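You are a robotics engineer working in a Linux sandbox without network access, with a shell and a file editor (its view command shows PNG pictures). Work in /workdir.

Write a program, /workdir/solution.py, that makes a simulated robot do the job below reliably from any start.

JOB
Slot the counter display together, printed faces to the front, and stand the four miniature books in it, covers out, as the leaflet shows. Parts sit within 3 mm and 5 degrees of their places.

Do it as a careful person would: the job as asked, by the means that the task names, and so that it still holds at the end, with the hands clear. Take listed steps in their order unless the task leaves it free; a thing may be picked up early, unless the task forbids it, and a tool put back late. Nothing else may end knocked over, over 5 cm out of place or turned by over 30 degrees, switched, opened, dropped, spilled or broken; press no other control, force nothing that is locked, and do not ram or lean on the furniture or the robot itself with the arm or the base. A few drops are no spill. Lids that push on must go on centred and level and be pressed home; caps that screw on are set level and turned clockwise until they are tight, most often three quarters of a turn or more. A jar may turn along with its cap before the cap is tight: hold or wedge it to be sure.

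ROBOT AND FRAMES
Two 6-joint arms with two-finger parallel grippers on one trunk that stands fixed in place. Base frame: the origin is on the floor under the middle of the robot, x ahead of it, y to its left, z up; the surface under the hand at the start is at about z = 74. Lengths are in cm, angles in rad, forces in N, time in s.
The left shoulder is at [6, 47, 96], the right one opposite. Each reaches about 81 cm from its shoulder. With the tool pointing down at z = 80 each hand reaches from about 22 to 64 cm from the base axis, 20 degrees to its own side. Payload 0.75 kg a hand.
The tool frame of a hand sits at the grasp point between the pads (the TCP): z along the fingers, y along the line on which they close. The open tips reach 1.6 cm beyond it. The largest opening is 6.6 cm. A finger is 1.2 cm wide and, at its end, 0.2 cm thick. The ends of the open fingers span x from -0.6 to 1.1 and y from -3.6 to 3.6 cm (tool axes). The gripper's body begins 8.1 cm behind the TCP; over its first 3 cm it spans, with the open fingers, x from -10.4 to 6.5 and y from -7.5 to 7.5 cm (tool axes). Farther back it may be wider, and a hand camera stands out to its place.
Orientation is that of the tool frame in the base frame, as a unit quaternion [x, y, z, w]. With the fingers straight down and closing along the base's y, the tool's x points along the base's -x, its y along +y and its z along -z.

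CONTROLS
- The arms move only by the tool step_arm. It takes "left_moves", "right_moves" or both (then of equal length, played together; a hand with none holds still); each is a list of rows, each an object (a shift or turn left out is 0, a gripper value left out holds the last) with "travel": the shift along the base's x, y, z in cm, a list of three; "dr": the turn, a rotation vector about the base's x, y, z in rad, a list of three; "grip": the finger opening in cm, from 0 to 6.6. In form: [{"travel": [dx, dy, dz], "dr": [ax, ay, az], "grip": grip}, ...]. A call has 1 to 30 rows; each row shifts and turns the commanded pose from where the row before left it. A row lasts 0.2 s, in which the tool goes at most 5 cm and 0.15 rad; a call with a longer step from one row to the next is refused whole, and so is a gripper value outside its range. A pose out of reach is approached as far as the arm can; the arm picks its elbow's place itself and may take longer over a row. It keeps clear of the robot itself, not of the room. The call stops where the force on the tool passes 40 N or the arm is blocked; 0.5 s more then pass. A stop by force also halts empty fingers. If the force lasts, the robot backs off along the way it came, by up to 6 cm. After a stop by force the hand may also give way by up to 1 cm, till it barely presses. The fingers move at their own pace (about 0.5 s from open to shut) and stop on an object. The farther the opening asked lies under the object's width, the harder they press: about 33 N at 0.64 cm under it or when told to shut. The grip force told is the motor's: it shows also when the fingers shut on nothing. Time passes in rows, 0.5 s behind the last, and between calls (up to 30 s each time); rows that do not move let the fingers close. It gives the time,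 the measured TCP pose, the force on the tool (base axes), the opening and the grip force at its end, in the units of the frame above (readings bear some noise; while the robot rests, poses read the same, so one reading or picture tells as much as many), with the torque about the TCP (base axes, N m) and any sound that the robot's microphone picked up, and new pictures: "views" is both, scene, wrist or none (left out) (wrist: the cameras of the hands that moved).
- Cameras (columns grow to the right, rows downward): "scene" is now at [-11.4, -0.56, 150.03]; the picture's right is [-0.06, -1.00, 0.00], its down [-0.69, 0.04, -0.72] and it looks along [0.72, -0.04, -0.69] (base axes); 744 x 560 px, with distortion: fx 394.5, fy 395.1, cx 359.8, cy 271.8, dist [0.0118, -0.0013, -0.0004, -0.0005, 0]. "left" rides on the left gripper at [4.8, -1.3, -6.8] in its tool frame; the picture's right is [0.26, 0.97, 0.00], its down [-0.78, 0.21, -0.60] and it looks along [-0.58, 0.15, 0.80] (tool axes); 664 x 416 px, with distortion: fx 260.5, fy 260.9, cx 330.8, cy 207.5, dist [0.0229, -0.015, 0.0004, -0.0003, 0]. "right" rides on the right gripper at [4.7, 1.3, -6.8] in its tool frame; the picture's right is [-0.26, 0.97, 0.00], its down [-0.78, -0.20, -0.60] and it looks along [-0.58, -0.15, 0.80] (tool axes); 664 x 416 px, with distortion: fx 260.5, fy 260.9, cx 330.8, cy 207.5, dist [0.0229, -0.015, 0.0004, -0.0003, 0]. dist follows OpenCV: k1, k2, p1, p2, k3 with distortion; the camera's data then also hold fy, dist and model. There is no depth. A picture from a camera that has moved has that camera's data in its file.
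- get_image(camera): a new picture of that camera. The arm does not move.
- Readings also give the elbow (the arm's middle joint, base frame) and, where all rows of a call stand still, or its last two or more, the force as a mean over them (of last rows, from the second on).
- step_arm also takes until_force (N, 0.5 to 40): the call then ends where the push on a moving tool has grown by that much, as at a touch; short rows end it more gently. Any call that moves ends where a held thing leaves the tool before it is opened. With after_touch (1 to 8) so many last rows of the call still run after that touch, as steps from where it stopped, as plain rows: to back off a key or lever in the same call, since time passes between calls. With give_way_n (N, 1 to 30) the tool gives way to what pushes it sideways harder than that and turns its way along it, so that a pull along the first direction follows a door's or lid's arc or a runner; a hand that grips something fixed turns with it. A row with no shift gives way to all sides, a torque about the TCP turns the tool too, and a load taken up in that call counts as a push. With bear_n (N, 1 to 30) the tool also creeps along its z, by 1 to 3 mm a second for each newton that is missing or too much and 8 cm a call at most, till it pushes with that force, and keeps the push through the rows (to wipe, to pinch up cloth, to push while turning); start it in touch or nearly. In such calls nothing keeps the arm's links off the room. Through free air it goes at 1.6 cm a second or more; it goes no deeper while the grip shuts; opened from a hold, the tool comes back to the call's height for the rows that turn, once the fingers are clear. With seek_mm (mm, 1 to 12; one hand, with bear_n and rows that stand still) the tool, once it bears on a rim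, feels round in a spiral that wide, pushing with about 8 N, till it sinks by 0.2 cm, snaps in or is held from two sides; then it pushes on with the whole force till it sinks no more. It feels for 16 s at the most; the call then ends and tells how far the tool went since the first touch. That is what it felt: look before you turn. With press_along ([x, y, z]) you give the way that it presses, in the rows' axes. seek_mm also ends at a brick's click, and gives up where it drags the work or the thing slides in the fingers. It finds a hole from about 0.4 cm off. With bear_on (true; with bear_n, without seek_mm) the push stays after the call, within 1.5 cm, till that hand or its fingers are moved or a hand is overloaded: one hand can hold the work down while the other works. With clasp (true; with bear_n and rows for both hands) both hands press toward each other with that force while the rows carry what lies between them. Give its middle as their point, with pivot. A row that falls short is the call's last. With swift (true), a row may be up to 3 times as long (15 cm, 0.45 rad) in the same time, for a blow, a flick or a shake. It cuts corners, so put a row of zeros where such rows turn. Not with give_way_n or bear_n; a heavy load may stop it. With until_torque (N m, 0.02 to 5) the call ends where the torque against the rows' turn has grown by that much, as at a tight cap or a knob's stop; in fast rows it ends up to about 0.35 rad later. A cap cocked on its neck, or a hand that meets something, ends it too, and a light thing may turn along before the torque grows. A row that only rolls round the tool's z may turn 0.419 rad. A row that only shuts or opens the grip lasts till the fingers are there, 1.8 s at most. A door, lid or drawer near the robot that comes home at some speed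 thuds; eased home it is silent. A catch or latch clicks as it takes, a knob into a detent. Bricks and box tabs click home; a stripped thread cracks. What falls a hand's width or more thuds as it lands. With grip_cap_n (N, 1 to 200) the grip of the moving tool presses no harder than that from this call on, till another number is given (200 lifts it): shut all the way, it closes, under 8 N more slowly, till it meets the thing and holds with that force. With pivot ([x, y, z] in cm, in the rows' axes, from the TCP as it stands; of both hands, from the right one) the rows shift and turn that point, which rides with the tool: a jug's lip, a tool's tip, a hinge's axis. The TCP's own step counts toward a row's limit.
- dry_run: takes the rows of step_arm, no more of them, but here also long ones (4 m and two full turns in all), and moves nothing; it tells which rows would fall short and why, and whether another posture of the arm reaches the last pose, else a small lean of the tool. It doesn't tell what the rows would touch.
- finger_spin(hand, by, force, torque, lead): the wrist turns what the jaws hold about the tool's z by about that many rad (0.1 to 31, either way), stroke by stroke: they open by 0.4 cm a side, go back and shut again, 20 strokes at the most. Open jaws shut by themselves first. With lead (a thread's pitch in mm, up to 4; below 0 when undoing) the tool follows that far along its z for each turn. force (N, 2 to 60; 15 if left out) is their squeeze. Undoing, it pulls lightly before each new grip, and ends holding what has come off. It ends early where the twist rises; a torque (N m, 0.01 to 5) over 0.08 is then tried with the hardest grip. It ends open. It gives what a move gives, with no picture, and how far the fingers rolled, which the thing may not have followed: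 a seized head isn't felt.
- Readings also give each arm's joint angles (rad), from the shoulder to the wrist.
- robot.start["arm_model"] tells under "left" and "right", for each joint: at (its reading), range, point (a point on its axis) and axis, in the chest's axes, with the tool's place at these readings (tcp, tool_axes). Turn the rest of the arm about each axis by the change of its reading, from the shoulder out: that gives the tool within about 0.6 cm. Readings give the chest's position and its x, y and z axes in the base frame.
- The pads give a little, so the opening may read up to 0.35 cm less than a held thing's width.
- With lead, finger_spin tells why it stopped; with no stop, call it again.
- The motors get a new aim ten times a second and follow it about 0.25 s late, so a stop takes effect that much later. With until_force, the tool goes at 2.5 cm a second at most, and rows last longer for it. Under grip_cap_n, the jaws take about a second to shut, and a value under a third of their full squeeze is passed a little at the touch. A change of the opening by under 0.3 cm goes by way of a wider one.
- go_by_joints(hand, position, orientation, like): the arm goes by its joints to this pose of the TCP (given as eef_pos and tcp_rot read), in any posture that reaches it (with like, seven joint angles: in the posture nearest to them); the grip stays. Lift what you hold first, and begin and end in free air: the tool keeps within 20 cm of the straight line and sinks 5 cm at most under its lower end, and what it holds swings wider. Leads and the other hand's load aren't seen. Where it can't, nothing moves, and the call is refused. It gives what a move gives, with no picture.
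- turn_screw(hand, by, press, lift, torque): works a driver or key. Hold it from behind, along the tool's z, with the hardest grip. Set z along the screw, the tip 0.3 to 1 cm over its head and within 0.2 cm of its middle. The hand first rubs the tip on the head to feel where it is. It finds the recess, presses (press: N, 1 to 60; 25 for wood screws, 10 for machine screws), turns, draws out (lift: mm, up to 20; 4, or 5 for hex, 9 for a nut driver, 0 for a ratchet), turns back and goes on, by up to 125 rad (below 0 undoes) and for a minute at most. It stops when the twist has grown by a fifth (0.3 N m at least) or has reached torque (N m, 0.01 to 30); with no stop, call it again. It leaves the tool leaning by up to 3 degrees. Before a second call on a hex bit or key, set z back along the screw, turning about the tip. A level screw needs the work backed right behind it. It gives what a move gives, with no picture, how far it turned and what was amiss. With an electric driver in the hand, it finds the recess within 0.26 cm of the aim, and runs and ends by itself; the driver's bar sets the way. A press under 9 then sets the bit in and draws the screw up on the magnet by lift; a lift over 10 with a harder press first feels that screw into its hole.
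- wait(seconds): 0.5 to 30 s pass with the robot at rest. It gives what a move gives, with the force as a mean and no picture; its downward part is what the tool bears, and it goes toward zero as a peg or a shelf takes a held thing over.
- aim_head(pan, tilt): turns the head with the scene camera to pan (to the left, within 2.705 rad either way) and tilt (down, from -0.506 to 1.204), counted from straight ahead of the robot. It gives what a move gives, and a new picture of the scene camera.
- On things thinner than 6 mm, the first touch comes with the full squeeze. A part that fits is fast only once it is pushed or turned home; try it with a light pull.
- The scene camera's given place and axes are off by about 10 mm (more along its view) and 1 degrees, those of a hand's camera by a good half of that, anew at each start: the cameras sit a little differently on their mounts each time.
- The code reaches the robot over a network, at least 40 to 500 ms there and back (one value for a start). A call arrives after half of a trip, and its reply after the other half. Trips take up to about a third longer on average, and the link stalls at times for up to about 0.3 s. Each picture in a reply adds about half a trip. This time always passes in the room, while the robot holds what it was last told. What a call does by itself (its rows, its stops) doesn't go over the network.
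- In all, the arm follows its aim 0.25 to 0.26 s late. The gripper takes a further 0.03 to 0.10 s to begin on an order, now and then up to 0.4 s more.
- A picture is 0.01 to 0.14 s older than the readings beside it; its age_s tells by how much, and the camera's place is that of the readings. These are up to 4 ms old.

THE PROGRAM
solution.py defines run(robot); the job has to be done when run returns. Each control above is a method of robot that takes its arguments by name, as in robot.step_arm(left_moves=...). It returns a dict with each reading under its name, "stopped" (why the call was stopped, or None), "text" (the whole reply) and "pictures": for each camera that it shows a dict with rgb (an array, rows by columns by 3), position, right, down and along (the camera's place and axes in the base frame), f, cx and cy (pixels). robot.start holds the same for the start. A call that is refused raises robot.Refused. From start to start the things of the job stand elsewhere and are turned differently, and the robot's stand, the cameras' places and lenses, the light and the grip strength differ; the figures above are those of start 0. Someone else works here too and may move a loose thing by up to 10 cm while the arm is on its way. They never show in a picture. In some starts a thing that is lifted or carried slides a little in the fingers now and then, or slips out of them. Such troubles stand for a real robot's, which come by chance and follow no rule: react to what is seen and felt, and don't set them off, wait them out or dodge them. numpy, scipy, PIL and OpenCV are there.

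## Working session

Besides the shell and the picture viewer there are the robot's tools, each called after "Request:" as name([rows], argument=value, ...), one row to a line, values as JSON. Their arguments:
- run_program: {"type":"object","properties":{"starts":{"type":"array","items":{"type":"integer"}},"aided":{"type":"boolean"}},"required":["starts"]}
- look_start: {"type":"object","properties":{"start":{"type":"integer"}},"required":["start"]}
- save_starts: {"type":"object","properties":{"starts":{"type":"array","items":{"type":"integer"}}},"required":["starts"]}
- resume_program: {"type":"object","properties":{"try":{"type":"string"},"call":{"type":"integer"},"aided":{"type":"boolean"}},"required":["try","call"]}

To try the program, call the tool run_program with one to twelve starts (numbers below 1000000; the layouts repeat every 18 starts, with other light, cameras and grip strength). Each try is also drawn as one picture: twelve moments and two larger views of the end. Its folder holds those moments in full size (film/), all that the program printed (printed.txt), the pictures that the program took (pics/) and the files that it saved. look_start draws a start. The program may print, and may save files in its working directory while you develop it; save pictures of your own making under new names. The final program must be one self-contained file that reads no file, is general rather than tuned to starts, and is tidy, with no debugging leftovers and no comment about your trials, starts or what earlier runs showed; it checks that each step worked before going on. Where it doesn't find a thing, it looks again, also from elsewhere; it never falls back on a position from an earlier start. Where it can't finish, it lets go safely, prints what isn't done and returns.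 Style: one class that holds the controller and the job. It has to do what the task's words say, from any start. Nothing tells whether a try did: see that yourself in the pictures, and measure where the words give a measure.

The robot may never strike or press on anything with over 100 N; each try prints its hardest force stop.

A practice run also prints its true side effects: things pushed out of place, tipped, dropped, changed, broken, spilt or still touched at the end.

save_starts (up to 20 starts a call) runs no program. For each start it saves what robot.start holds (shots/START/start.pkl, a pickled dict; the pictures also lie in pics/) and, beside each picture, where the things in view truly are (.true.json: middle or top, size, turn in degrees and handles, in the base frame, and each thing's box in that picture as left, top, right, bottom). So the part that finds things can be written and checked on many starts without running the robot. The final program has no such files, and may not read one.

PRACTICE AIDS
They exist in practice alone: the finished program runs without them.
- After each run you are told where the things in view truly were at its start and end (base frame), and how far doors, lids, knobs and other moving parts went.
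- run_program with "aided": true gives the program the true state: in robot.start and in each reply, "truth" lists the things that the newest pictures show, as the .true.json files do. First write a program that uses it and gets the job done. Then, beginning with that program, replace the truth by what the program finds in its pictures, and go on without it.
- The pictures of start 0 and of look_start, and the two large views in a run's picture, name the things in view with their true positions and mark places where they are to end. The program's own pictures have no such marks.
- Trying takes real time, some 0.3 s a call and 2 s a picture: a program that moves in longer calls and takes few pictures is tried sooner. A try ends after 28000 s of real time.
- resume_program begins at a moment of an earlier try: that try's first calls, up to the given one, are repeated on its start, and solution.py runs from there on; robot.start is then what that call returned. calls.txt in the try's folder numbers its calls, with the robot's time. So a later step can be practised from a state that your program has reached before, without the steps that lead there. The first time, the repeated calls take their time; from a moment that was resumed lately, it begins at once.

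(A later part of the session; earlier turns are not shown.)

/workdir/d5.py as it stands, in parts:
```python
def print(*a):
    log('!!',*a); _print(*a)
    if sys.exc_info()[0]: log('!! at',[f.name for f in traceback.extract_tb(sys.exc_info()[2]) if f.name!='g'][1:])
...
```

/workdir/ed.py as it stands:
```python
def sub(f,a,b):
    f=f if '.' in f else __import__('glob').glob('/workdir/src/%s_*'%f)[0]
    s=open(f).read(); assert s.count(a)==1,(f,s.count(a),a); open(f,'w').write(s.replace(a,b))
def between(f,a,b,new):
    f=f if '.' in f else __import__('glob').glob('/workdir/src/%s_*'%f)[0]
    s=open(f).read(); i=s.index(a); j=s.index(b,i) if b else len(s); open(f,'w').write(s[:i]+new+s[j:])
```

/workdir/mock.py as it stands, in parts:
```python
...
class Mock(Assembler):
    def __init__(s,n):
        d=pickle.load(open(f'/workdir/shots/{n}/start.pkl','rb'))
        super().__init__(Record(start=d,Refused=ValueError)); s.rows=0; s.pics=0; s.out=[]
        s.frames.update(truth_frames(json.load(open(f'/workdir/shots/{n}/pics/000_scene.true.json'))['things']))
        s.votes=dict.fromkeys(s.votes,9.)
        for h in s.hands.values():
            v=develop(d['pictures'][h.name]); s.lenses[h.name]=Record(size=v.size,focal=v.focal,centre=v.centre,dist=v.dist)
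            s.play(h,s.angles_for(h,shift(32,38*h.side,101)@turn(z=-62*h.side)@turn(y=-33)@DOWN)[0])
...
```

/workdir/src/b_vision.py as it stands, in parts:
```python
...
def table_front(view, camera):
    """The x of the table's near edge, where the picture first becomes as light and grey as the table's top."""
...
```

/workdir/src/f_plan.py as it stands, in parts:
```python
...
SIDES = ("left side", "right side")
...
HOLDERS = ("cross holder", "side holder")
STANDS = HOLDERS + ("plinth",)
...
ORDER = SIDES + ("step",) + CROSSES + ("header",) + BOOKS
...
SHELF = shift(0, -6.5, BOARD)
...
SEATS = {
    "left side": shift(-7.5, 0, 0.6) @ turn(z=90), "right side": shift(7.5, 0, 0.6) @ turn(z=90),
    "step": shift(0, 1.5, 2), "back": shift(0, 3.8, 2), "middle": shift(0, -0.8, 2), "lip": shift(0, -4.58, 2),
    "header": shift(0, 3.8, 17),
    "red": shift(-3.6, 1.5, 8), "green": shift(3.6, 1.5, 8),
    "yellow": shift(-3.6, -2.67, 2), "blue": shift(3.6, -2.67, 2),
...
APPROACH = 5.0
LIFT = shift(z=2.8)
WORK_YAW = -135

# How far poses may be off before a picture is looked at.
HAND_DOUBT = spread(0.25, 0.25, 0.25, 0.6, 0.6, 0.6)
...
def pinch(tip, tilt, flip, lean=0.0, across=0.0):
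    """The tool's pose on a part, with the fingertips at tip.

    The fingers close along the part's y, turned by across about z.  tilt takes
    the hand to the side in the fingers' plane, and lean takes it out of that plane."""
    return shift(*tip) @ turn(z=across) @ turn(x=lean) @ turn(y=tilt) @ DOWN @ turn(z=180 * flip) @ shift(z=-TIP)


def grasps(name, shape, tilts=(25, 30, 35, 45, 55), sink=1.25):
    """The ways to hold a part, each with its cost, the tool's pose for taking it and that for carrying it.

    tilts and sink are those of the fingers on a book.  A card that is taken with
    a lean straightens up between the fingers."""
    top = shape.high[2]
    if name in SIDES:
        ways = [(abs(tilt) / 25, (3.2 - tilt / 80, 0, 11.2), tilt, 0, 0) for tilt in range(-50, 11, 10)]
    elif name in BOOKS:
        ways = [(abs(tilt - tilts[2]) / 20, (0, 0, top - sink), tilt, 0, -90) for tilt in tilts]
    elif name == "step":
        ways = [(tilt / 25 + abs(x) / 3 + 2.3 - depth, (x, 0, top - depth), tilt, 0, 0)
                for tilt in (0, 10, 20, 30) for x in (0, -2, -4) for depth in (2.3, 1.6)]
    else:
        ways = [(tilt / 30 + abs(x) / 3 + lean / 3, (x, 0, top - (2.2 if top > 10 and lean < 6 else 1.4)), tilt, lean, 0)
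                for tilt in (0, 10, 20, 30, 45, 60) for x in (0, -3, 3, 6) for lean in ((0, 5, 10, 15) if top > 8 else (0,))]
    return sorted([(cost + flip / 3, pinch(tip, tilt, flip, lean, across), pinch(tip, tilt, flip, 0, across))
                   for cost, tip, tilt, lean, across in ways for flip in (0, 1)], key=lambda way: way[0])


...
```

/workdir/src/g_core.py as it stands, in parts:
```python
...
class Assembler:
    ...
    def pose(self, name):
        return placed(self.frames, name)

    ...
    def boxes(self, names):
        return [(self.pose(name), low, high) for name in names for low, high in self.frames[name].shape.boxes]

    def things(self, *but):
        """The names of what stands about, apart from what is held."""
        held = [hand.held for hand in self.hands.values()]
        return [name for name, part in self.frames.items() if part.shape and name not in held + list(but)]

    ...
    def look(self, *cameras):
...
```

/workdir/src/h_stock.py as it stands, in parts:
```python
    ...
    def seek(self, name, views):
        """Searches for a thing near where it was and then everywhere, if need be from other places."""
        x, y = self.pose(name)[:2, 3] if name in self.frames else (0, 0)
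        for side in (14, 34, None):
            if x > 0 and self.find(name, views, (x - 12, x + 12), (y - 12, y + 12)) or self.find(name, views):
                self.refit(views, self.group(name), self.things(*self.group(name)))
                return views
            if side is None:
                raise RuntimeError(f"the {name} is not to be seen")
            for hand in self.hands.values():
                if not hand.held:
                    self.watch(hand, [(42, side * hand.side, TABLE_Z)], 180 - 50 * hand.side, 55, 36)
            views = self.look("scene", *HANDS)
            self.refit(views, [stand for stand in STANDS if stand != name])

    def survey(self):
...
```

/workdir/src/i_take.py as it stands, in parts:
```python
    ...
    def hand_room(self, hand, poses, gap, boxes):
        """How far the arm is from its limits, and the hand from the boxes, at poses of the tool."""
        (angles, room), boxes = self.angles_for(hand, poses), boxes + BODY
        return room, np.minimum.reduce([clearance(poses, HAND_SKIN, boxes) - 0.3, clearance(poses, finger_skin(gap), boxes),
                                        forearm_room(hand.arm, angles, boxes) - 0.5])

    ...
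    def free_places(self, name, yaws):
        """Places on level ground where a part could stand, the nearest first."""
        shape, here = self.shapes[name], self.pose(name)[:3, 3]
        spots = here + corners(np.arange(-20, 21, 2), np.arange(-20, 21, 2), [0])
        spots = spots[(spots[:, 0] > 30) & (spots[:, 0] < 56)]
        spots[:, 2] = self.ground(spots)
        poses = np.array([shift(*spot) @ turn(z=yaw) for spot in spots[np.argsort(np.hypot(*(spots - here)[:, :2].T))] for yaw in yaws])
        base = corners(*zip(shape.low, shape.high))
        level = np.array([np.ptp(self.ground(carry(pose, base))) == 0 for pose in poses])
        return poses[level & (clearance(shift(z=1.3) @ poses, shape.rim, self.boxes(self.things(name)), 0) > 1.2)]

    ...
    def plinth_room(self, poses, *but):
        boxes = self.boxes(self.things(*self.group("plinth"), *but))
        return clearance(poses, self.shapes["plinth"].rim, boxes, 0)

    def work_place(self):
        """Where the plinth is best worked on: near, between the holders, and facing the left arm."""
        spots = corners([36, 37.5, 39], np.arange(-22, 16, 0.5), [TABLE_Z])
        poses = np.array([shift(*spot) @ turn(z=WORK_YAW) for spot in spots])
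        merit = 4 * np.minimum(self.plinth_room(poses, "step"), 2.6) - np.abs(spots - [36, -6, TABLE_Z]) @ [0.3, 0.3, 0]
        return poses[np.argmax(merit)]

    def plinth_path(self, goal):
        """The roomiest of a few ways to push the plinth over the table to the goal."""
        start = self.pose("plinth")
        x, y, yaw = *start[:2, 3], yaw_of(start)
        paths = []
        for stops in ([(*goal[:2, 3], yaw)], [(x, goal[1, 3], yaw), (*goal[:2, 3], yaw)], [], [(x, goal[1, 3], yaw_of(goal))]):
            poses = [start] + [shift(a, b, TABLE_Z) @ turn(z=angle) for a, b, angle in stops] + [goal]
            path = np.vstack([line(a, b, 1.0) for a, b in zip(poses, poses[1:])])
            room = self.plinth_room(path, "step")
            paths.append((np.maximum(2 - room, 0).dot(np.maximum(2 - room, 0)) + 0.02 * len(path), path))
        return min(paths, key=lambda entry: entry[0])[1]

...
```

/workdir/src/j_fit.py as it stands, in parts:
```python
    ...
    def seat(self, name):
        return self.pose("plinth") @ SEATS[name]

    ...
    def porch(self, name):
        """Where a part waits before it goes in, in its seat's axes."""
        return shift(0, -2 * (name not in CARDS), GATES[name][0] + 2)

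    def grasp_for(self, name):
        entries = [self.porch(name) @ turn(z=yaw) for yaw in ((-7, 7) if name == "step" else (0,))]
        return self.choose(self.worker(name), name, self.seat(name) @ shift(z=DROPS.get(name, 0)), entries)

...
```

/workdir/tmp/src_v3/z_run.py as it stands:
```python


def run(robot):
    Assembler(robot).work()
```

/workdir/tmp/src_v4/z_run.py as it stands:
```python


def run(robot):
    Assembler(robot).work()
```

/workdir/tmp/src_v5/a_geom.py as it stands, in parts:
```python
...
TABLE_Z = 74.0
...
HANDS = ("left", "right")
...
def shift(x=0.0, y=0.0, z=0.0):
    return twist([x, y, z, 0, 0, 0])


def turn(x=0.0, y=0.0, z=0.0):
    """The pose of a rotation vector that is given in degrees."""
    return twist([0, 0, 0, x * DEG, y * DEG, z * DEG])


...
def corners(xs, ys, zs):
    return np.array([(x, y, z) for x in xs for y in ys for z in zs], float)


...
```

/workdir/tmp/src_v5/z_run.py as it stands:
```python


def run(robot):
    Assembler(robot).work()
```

```bash
cd /workdir && cat > p4.py <<'EOF'
from ed import *
sub('h','''        views = self.look("scene", *HANDS)
        for name in STANDS:
''','''        self.front = table_front(*self.look("scene"), self.pose("scene"))
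        views = self.look("scene", *HANDS)
        for name in STANDS:
''')
between('i','    def work_place(self)','    def plinth_path','''    def work_place(self):
        """Where the plinth is best worked on: near but well on the table, between the holders, and facing the left arm."""
        near = max(36, self.front + SUPPORT)
        spots = corners(near + np.array([0, 1.5, 3]), np.arange(-22, 16, 0.5), [TABLE_Z])
        poses = np.array([shift(*spot) @ turn(z=WORK_YAW) for spot in spots])
        merit = 4 * np.minimum(self.plinth_room(poses, "step"), 2.6) - np.abs(spots - [near, -6, TABLE_Z]) @ [0.3, 0.3, 0]
        return poses[np.argmax(merit)]

''')
sub('f','WORK_YAW = -135\n','WORK_YAW = -135\nSUPPORT = 9.0\n')
sub('i','spots[(spots[:, 0] > 30) & (spots[:, 0] < 56)]','spots[(spots[:, 0] > max(30, self.front + shape.high[0] + 1.5)) & (spots[:, 0] < 56)]')
sub('mock.py',"        s.votes=dict.fromkeys(s.votes,9.)\n","        s.votes=dict.fromkeys(s.votes,9.); s.front=22.5 if n in(7,9) else 32.5 if n in(1,4,8,10,11,14) else 27.5\n")
EOF
python3 p4.py; (python3 mock.py "SUPPORT=8; m.assemble(); m.withdraw()" 1 4 8 10 11 14 > tmp/m1.txt 2>&1 & python3 mock.py "SUPPORT=10.5; m.assemble(); m.withdraw()" 1 4 8 10 11 14 > tmp/m2.txt 2>&1; wait); cut -c1-420 tmp/m1.txt tmp/m2.txt
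```

```text
1 [40.5  3.5] 106s 40p 8cpu drag 81 r2.1 | drag 59 r2.6 | left:0.4 t10 | righ:0.8 t20 | step:106.1 t20 | FAIL there is no way to grasp the step @['assemble', 'fit_in', 'fetch', 'take', 'take']
4 [ 40.5 -11. ] 430s 192p 21cpu step:0.0 t0 | put [ 4. -7.] -77 | drag 52 r3.0 | left:1.6 t40 | righ:2.7 t50 | step:1.0 t0 | back:6.6 t18 | midd:0.3 t0 | lip:2.6 t0 | head:0.3 t0 | red:0.9 t35 | yell:2.0 t35 | gree:1.7 t45 | blue:2.0 t35
8 [40.5 -5. ] 430s 192p 22cpu step:0.0 t0 | put [ 2. -4.] -80 | drag -48 r2.9 | left:1.2 t30 | righ:1.6 t40 | step:1.5 t10 | back:7.1 t25 | midd:0.8 t10 | lip:2.6 t0 | head:0.7 t10 | red:0.9 t35 | yell:2.6 t25 | gree:2.0 t25 | blue:2.0 t35
10 [40.5 -0.5] 423s 186p 22cpu drag 4 r2.7 | left:0.8 t20 | righ:1.2 t30 | step:4.7 t20 | back:6.1 t31 | midd:1.0 t10 | lip:2.6 t10 | head:1.0 t20 | red:0.9 t35 | yell:2.2 t30 | gree:1.2 t35 | blue:2.0 t35
11 [40.5 -4. ] 396s 186p 15cpu drag 22 r2.6 | left:1.2 t30 | righ:1.4 t30 | step:1.5 t10 | back:3.2 t30 | midd:0.7 t10 | lip:2.6 t0 | head:0.8 t10 | red:0.9 t35 | yell:2.0 t35 | gree:1.2 t35 | blue:2.0 t35
14 [40.5 -5. ] 247s 98p 7cpu step:0.2 t0 | put [0. 3.] -103 | drag 44 r-0.7 | left:1.2 t30 | righ:1.6 t40 | step:3.1 t10 | back:2.8 t30 | midd:0.7 t10 | lip:105.3 t30 | FAIL there is no way to grasp the lip @['assemble', 'fit_in', 'fetch', 'take', 'take']
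1 [43.   3.5] 113s 40p 7cpu drag 75 r2.0 | drag 65 r2.6 | left:0.8 t20 | righ:0.8 t20 | step:106.5 t30 | FAIL there is no way to grasp the step @['assemble', 'fit_in', 'fetch', 'take', 'take']
4 [ 43. -11.] 427s 192p 19cpu step:0.0 t0 | put [ 4. -7.] -77 | drag 52 r2.6 | left:2.2 t40 | righ:4.0 t50 | step:1.2 t0 | back:7.3 t25 | midd:0.3 t0 | lip:2.6 t0 | head:0.7 t10 | red:1.6 t35 | yell:2.0 t35 | gree:1.7 t45 | blue:2.0 t35
8 [43. -5.] 432s 192p 23cpu step:0.0 t0 | put [ 2. -4.] -80 | drag -48 r2.5 | left:1.2 t30 | righ:1.6 t40 | step:2.1 t10 | back:7.3 t33 | midd:0.8 t10 | lip:2.6 t0 | head:1.0 t20 | red:0.9 t35 | yell:2.6 t25 | blue:2.0 t35 | gree:2.8 t25
10 [43.  0.] 424s 186p 22cpu drag 4 r2.9 | left:0.8 t20 | righ:1.2 t30 | step:9.2 t20 | back:6.1 t31 | midd:2.0 t10 | lip:2.6 t10 | head:1.3 t30 | red:0.9 t35 | yell:2.0 t35 | gree:1.2 t35 | blue:2.0 t35
11 [43. -2.] 398s 186p 17cpu drag 22 r2.9 | left:1.2 t30 | righ:1.2 t30 | step:4.9 t20 | back:3.2 t30 | midd:1.3 t10 | lip:2.6 t10 | head:1.0 t20 | red:0.9 t35 | yell:2.0 t35 | gree:1.2 t35 | blue:2.0 t35
14 [46. -6.] 113s 36p 3cpu step:0.2 t0 | put [0. 3.] -103 | drag 22 r-1.2 | drag 22 r-1.2 | left:1.6 t40 | righ:2.0 t50 | FAIL the left hand finds no free way @['assemble', 'fit_in', 'fetch', 'travel']
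```

```bash
cd /workdir && cat > t34.py <<'EOF'
exec(open('/workdir/mock.py').read().split("if __name__")[0])
m=Mock(1); hand=m.hands['right']
for x,y,yaw in ((39,3,-135),(39,3,-125),(39,3,-145)):
    m.frames['plinth'].pose=shift(x,y,74)@turn(z=yaw)
    for s in SIDES: m.frames[s].parent='plinth'; m.frames[s].pose=SEATS[s]
    print(x,y,yaw)
    for tilt in (10,20,25,30,35,40,45):
        out=[]
        for gx in (2,0,-2,-4,-5.5):
          for depth in (1.6,):
            g=pinch((gx,0,6-depth),tilt,0); best=None
            for flip in (0,1):
                g=pinch((gx,0,6-depth),tilt,flip)
                poses=m.seat('step')@np.array([g,g@shift(z=-APPROACH),*(m.porch('step')@turn(z=a)@g for a in (-7,7))])
                room,clear=m.hand_room(hand,poses,5.0,m.boxes(m.things('step')))
                if best is None or min(room.min(),3*clear.min())>min(best[0],3*best[1]): best=(room.min(),clear.min(),flip)
            out.append('%5.1f/%4.1f f%d'%best)
        print('  ',tilt,*out)
EOF
python3 t34.py
```

```text
Traceback (most recent call last):
  File "/workdir/t34.py", line 1, in <module>
    exec(open('/workdir/mock.py').read().split("if __name__")[0])
    ~~~~^^^^^^^^^^^^^^^^^^^^^^^^^^^^^^^^^^^^^^^^^^^^^^^^^^^^^^^^^
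  File "<string>", line 2
    exec(open('/workdir/rp.py').read().split("
                                             ^
SyntaxError: unterminated string literal (detected at line 2)
```

```bash
cd /workdir && sed -i '1s/.*/from mock import */' t34.py && python3 t34.py
```

```text
39 3 -135
   10   0.2/ 1.0 f0   0.1/ 0.7 f0  -1.7/ 0.1 f0  -3.5/ 0.1 f0  -4.9/ 0.0 f0
   20   0.6/-0.3 f0   0.5/ 0.3 f0   0.3/ 0.4 f0   0.1/ 0.6 f1  -1.2/-0.2 f0
   25   1.0/-0.1 f0   0.8/-0.4 f0   0.6/-0.3 f0   0.4/-0.1 f0   0.6/ 0.8 f1
   30   1.4/-0.3 f0   1.2/-0.2 f0   0.9/ 0.1 f0   3.7/ 0.1 f1   0.5/-0.2 f0
   35   3.0/-0.1 f1   1.8/-0.3 f0   1.5/-0.3 f0   1.2/-0.2 f0   1.0/-0.2 f0
   40   0.2/-0.2 f0   1.0/ 0.1 f0   1.9/-0.2 f0   1.9/-0.3 f0   1.6/-0.1 f0
   45  -0.6/-0.2 f0  -0.7/-0.4 f0  -0.4/-0.2 f0   0.2/-0.2 f1   0.8/-0.3 f1
39 3 -125
   10   2.1/-0.1 f1   0.3/-0.1 f1  -1.5/ 0.8 f1  -3.4/ 0.1 f0  -4.8/ 0.0 f0
   20   5.8/-0.4 f1   4.0/-0.4 f1   2.2/-0.3 f1   0.3/ 0.6 f1  -1.1/ 1.7 f1
   25   7.7/-0.3 f1   5.9/-0.4 f1   4.1/-0.3 f1   2.2/-0.4 f1   0.8/ 0.8 f1
   30   5.7/-0.3 f1   7.0/-0.4 f1   5.9/-0.2 f1   4.1/ 0.1 f1   2.7/-0.3 f1
   35   2.0/-0.1 f1   3.2/-0.4 f1   4.6/-0.4 f1   5.9/-0.4 f1   4.5/-0.4 f1
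   40  -1.8/-0.2 f1  -0.6/-0.1 f1   0.7/-0.4 f1   2.1/-0.3 f1   3.1/-0.2 f1
   45 -28.3/-0.2 f1  -4.3/-0.4 f1  -3.1/-0.2 f1  -2.0/-0.2 f1  -1.1/-0.3 f1
39 3 -145
   10   1.3/ 1.0 f0  -0.3/ 0.7 f0  -1.9/ 0.1 f0  -3.5/ 0.1 f0  -4.9/ 0.0 f0
   20   4.5/-0.3 f0   3.0/ 0.3 f0   1.4/ 0.4 f0  -0.2/ 0.1 f0  -1.4/-0.2 f0
   25   6.1/-0.1 f0   4.6/-0.4 f0   3.0/-0.3 f0   1.5/-0.1 f0   0.2/ 0.8 f1
   30   7.7/-0.3 f0   6.2/-0.2 f0   4.7/ 0.1 f0   3.1/ 0.1 f1   1.9/-0.2 f0
   35   5.7/-0.1 f1   6.4/-0.3 f0   6.3/-0.3 f0   4.7/-0.2 f0   3.5/-0.2 f0
   40   4.0/-0.2 f0   4.4/ 0.1 f0   4.9/-0.2 f0   5.6/-0.3 f0   5.1/-0.1 f0
   45   3.6/-0.2 f0   3.5/-0.4 f0   3.6/-0.2 f0   3.9/-0.2 f1   4.2/-0.3 f1
```

```bash
cd /workdir && python3 - <<'EOF'
from ed import *
sub('f','for x in (0, -2, -4) for depth','for x in (2, 0, -2, -4) for depth')
EOF
cat > t35.py <<'EOF'
from mock import *
def rehearse(self,place):
    before = {name: (part.parent, part.pose) for name, part in self.frames.items()}
    self.frames["plinth"].pose, cost = place, []
    self.frames["step"].pose=self.pose("cross holder")@SHELF
    for name in ORDER[:7]:
        cost.append(self.grasp_for(name).cost)
        self.frames[name].parent, self.frames[name].pose = "plinth", SEATS[name]
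    for name, (parent, pose) in before.items():
        self.frames[name].parent, self.frames[name].pose = parent, pose
    return np.array(cost)
for n in map(int,sys.argv[1:]):
    m=Mock(n); print('layout',n,m.front)
    for x in sorted({max(36,m.front+s) for s in (5,6.5,8.5)}):
        for yaw in (-128,-135,-142,-149,-156):
            spots=corners([x],np.arange(-22,16,.5),[74]); poses=np.array([shift(*s)@turn(z=yaw) for s in spots]); room=m.plinth_room(poses,'step')
            i=np.argmax(4*np.minimum(room,2.2)-.3*np.abs(spots[:,1]+6)*(np.abs(spots[:,1]-(m.pose(HOLDERS[0])[1,3]+m.pose(HOLDERS[1])[1,3])/2)<8)-99*(np.abs(spots[:,1]-(m.pose(HOLDERS[0])[1,3]+m.pose(HOLDERS[1])[1,3])/2)>=8)); t=time.time(); c=rehearse(m,poses[i])
            print('  ',x,spots[i,1],yaw,'room %.1f'%room[i],c.round(1),'%.1f  %.1fs'%(c.sum(),time.time()-t))
EOF
(python3 t35.py 1 14 13 > tmp/m1.txt 2>&1 & python3 t35.py 10 4 6 16 > tmp/m2.txt 2>&1; wait); cat tmp/m1.txt tmp/m2.txt
```

```text
layout 1 32.5
   37.5 3.5 -128 room 2.5 [0.4 0.5 8.1 6.4 2.1 2.6 1.3] 21.5  3.0s
   37.5 2.5 -135 room 2.5 [0.4 0.5 5.6 5.6 1.4 2.6 1. ] 17.1  3.0s
   37.5 1.0 -142 room 2.4 [0.4 0.8 1.8 5.5 1.4 2.6 0.7] 13.2  1.6s
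   37.5 0.0 -149 room 2.4 [0.8 0.8 1.6 5.5 1.4 2.6 0.7] 13.5  2.4s
   37.5 -1.0 -156 room 2.2 [0.8 0.8 1.3 4.7 1.4 2.6 0.3] 12.0  2.0s
   39.0 3.5 -128 room 2.4 [  0.4   0.8 105.8   6.1   2.1   3.    1.3] 119.5  3.2s
   39.0 3.5 -135 room 2.6 [0.4 0.4 7.9 5.5 1.4 3.  1.2] 19.9  2.7s
   39.0 2.0 -142 room 2.3 [0.4 0.8 2.5 5.5 1.4 3.  0.7] 14.2  2.1s
   39.0 1.0 -149 room 2.5 [0.8 0.7 2.1 5.5 1.4 2.8 0.7] 14.0  1.9s
   39.0 0.0 -156 room 2.4 [0.8 0.7 1.8 4.7 1.4 2.6 0.7] 12.7  1.9s
   41.0 3.5 -128 room 2.4 [  0.4   0.8 106.    5.9   2.7   3.8   1.3] 120.9  3.4s
   41.0 3.5 -135 room 2.6 [  0.4   0.8 106.3   5.5   2.4   3.    1.3] 119.8  2.8s
   41.0 3.0 -142 room 2.4 [0.8 0.8 3.3 5.5 2.3 3.  1. ] 16.8  2.5s
   41.0 2.0 -149 room 2.3 [0.8 0.8 3.  4.7 1.9 3.  1. ] 15.2  2.4s
   41.0 1.0 -156 room 2.5 [1.1 0.8 2.9 4.7 1.5 3.  0.7] 14.7  2.2s
layout 14 32.5
   37.5 4.0 -128 room 1.2 [0.8 0.4 9.8 2.7 2.  2.7 1.3] 19.7  2.3s
   37.5 3.0 -135 room 1.2 [0.8 0.4 5.6 1.8 1.3 2.6 1. ] 13.6  2.1s
   37.5 2.5 -142 room 1.7 [0.8 0.4 2.2 1.5 1.3 2.7 0.7] 9.6  2.4s
   37.5 2.5 -149 room 2.2 [0.8 0.4 2.6 1.5 1.3 3.  0.7] 10.3  2.8s
   37.5 2.5 -156 room 2.5 [0.8 0.4 2.9 1.5 1.3 3.  0.7] 10.6  1.8s
   39.0 -4.0 -128 room -0.2 [0.8 1.6 1.7 2.8 0.7 7.7 0.7] 15.8  1.3s
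   39.0 3.5 -135 room 0.7 [0.8 0.4 7.9 1.5 1.3 3.  1.2] 16.1  3.0s
   39.0 3.0 -142 room 1.2 [0.8 0.4 2.9 1.5 1.3 3.  0.9] 10.8  2.5s
   39.0 3.5 -149 room 1.9 [0.8 0.4 3.3 1.5 2.1 3.  1. ] 12.1  1.9s
   39.0 3.0 -156 room 2.3 [0.8 0.4 3.5 1.5 2.2 3.  0.9] 12.3  1.8s
   41.0 -3.0 -128 room -0.3 [0.8 1.6 2.3 2.8 0.7 8.5 1. ] 17.6  1.6s
   41.0 -3.0 -135 room -0.2 [1.1 1.2 2.4 2.8 0.7 3.  1. ] 12.1  1.5s
   41.0 4.0 -142 room 0.9 [0.8 0.4 4.2 1.5 3.  3.  1. ] 13.9  2.0s
   41.0 4.0 -149 room 1.6 [0.8 0.4 5.6 1.5 3.  3.5 1. ] 15.8  2.0s
   41.0 4.0 -156 room 2.4 [0.8 0.4 8.  1.5 3.  4.5 1. ] 19.1  2.1s
layout 13 27.5
   36 4.5 -128 room 2.2 [0.  0.4 8.6 1.3 2.  2.6 1.3] 16.3  2.2s
   36 4.5 -135 room 2.4 [0.  0.4 3.  1.  1.3 3.  0.8] 9.5  1.8s
   36 4.5 -142 room 2.7 [0.2 0.4 2.9 1.  1.3 3.  0.7] 9.5  1.6s
   36 3.5 -149 room 2.2 [0.4 0.4 2.8 1.  1.3 3.  0.7] 9.6  1.9s
   36 2.5 -156 room 2.5 [0.4 0.4 2.4 1.  1.3 3.  0.7] 9.3  1.4s
layout 10 32.5
   37.5 -1.0 -128 room 2.3 [0.4 1.2 1.9 6.1 0.7 2.6 1. ] 13.8  3.0s
   37.5 -1.0 -135 room 2.6 [0.6 0.8 2.  6.1 0.3 2.2 1. ] 13.0  1.9s
   37.5 -2.0 -142 room 2.2 [0.8 0.8 1.1 5.7 0.3 2.2 0.3] 11.3  1.5s
   37.5 -3.0 -149 room 2.5 [0.8 0.8 0.7 5.7 0.3 2.2 0.3] 10.8  1.3s
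   37.5 -4.0 -156 room 2.6 [1.2 0.8 0.7 5.7 0.3 2.2 0.3] 11.2  0.9s
   39.0 -0.5 -128 room 2.6 [0.4 1.2 3.3 6.1 0.7 2.6 1. ] 15.3  2.4s
   39.0 -1.0 -135 room 2.4 [0.8 1.1 2.8 6.1 0.7 2.6 1. ] 15.1  3.4s
   39.0 -1.5 -142 room 2.4 [0.8 0.8 1.6 5.7 0.3 2.6 0.7] 12.6  1.7s
   39.0 -2.0 -149 room 2.6 [0.9 0.8 1.3 5.7 0.3 2.6 0.3] 12.0  1.4s
   39.0 -3.5 -156 room 2.4 [1.2 0.8 0.7 5.7 0.3 2.4 0.3] 11.4  1.1s
   41.0 -0.5 -128 room 2.3 [0.8 1.2 4.8 6.1 1.2 2.6 1. ] 17.7  2.5s
   41.0 -0.5 -135 room 2.7 [0.8 1.2 4.9 6.1 1.3 2.6 1. ] 17.9  2.5s
   41.0 -1.5 -142 room 2.2 [0.9 1.2 2.8 5.7 0.4 2.6 0.7] 14.3  2.3s
   41.0 -2.0 -149 room 2.3 [1.2 1.  1.8 5.7 0.3 2.6 0.7] 13.3  2.1s
   41.0 -3.0 -156 room 2.2 [1.2 0.9 1.4 5.7 0.3 2.6 0.5] 12.7  1.4s
layout 4 32.5
   37.5 -9.5 -128 room 2.2 [1.6 2.  1.  6.6 0.3 2.6 0.3] 14.4  1.3s
   37.5 -10.0 -135 room 2.4 [1.6 2.  1.  6.6 0.3 2.6 0.3] 14.4  1.3s
   37.5 -10.0 -142 room 2.2 [1.6 1.8 1.  6.6 0.  2.2 0.3] 13.5  1.2s
   37.5 -9.5 -149 room 2.4 [1.6 1.6 0.7 6.3 0.  2.2 0. ] 12.4  1.0s
   37.5 -9.0 -156 room 2.3 [1.6 1.6 0.7 6.3 0.  2.2 0. ] 12.3  1.1s
   39.0 -10.0 -128 room 2.3 [1.6 2.8 1.  6.6 0.3 2.6 0.3] 15.3  1.5s
   39.0 -10.5 -135 room 2.4 [1.6 2.  1.  6.6 0.3 2.6 0.3] 14.4  1.4s
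   39.0 -10.0 -142 room 2.4 [1.6 2.  1.  6.6 0.3 2.2 0.3] 14.1  1.3s
   39.0 -10.0 -149 room 2.6 [1.6 1.6 1.  6.3 0.  2.2 0. ] 12.6  1.3s
   39.0 -9.5 -156 room 2.5 [1.6 1.6 0.7 6.3 0.  2.2 0. ] 12.4  1.6s
   41.0 -10.5 -128 room 2.2 [1.6 5.4 1.  6.7 0.3 2.6 0.7] 18.3  2.0s
   41.0 -10.5 -135 room 2.4 [1.6 2.4 1.  6.6 0.3 2.6 0.7] 15.2  2.1s
   41.0 -10.5 -142 room 2.5 [1.6 2.  1.  6.6 0.3 2.2 0.4] 14.1  2.1s
   41.0 -10.0 -149 room 2.3 [2.1 1.9 1.  6.3 0.  2.2 0.2] 13.7  1.9s
   41.0 -9.5 -156 room 2.2 [2.  1.6 0.7 6.3 0.  2.2 0. ] 12.8  1.7s
layout 6 27.5
   36 -6.0 -128 room 3.7 [0.8 1.6 1.  1.3 0.3 2.6 0.7] 8.3  1.3s
   36 -6.0 -135 room 3.8 [0.8 1.5 1.  1.3 0.3 2.2 0.5] 7.7  1.2s
   36 -6.0 -142 room 4.0 [1.1 1.2 1.  1.  0.  2.2 0.1] 6.7  1.1s
   36 -6.0 -149 room 4.0 [1.2 1.2 0.7 1.  0.  2.2 0. ] 6.3  1.0s
   36 -6.0 -156 room 4.0 [1.2 1.2 0.7 1.  0.  2.2 0. ] 6.3  1.0s
layout 16 27.5
   36 -2.0 -128 room 2.5 [0.4 1.2 1.5 1.3 0.7 2.6 0.7] 8.3  1.6s
   36 -2.5 -135 room 2.3 [0.8 1.2 1.5 1.3 0.  2.2 0.7] 7.7  1.6s
   36 -2.5 -142 room 2.7 [0.8 0.8 0.7 1.  0.1 2.2 0.3] 5.9  1.0s
   36 -3.5 -149 room 2.3 [0.8 0.8 0.7 1.  0.  2.2 0.3] 5.8  0.9s
   36 -4.5 -156 room 2.6 [1.2 0.8 0.7 1.  0.  2.2 0. ] 5.9  0.9s
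```

```bash
cd /workdir; ls; wc -l src/*; cat build.py; cat d5.py
```

```text
an1.py
an2.py
an3.py
build.py
d1.py
d2.py
d3.py
d4.py
d5.py
d6.py
dev.py
e1.py
e2.py
e3.py
e4.py
e5.py
ed.py
explib.py
fingcal.py
fn.sh
geo.py
harness.py
kin.py
lg
lg2
m1.py
m2.py
m3.py
mk.sh
mock.py
p1.py
p2.py
p3.py
p4.py
p5.py
pics
rf.py
rf2.py
rp.py
runs
sheet.py
shots
slips.py
sm
solution.py
src
start0
t1.py
t10.py
t11.py
t12.py
t13.py
t14.py
t15.py
t16.py
t17.py
t18.py
t19.py
t2.py
t20.py
t21.py
t22.py
t23.py
t24.py
t25.py
t26.py
t27.py
t28.py
t29.py
t3.py
t30.py
t31.py
t32.py
t33.py
t34.py
t35.py
t4.py
t5.py
t6.py
t7.py
t8.py
t9.py
tmp
   257 src/a_geom.py
   203 src/b_vision.py
   144 src/c_fit.py
   129 src/d_arm.py
    96 src/e_search.py
   139 src/f_plan.py
   439 src/g_core.py
    85 src/h_stock.py
   202 src/i_take.py
   213 src/j_fit.py
    56 src/k_books.py
    62 src/l_job.py
     4 src/z_run.py
  2029 total
#!/usr/bin/env python3
"""build.py [dev script]: solution.py from src, with the dev harness if a script is named"""
import glob,sys
s=''.join(open(f).read() for f in sorted(glob.glob('/workdir/src/[a-y]_*.py')))
if len(sys.argv)>1: s+='\n\n'+open('/workdir/harness.py').read()+'\n\n'+open(sys.argv[1]).read()
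else: s+=open('/workdir/src/z_run.py').read()
compile(s,'solution.py','exec')
open('/workdir/solution.py','w').write(s)
def print(*a):
    log('!!',*a); _print(*a)
    if sys.exc_info()[0]: log('!! at',[f.name for f in traceback.extract_tb(sys.exc_info()[2]) if f.name!='g'][1:])
def run(robot):
    try: Dev(robot).work()
    except Exception as e: log(traceback.format_exc()); _print(repr(e))
```

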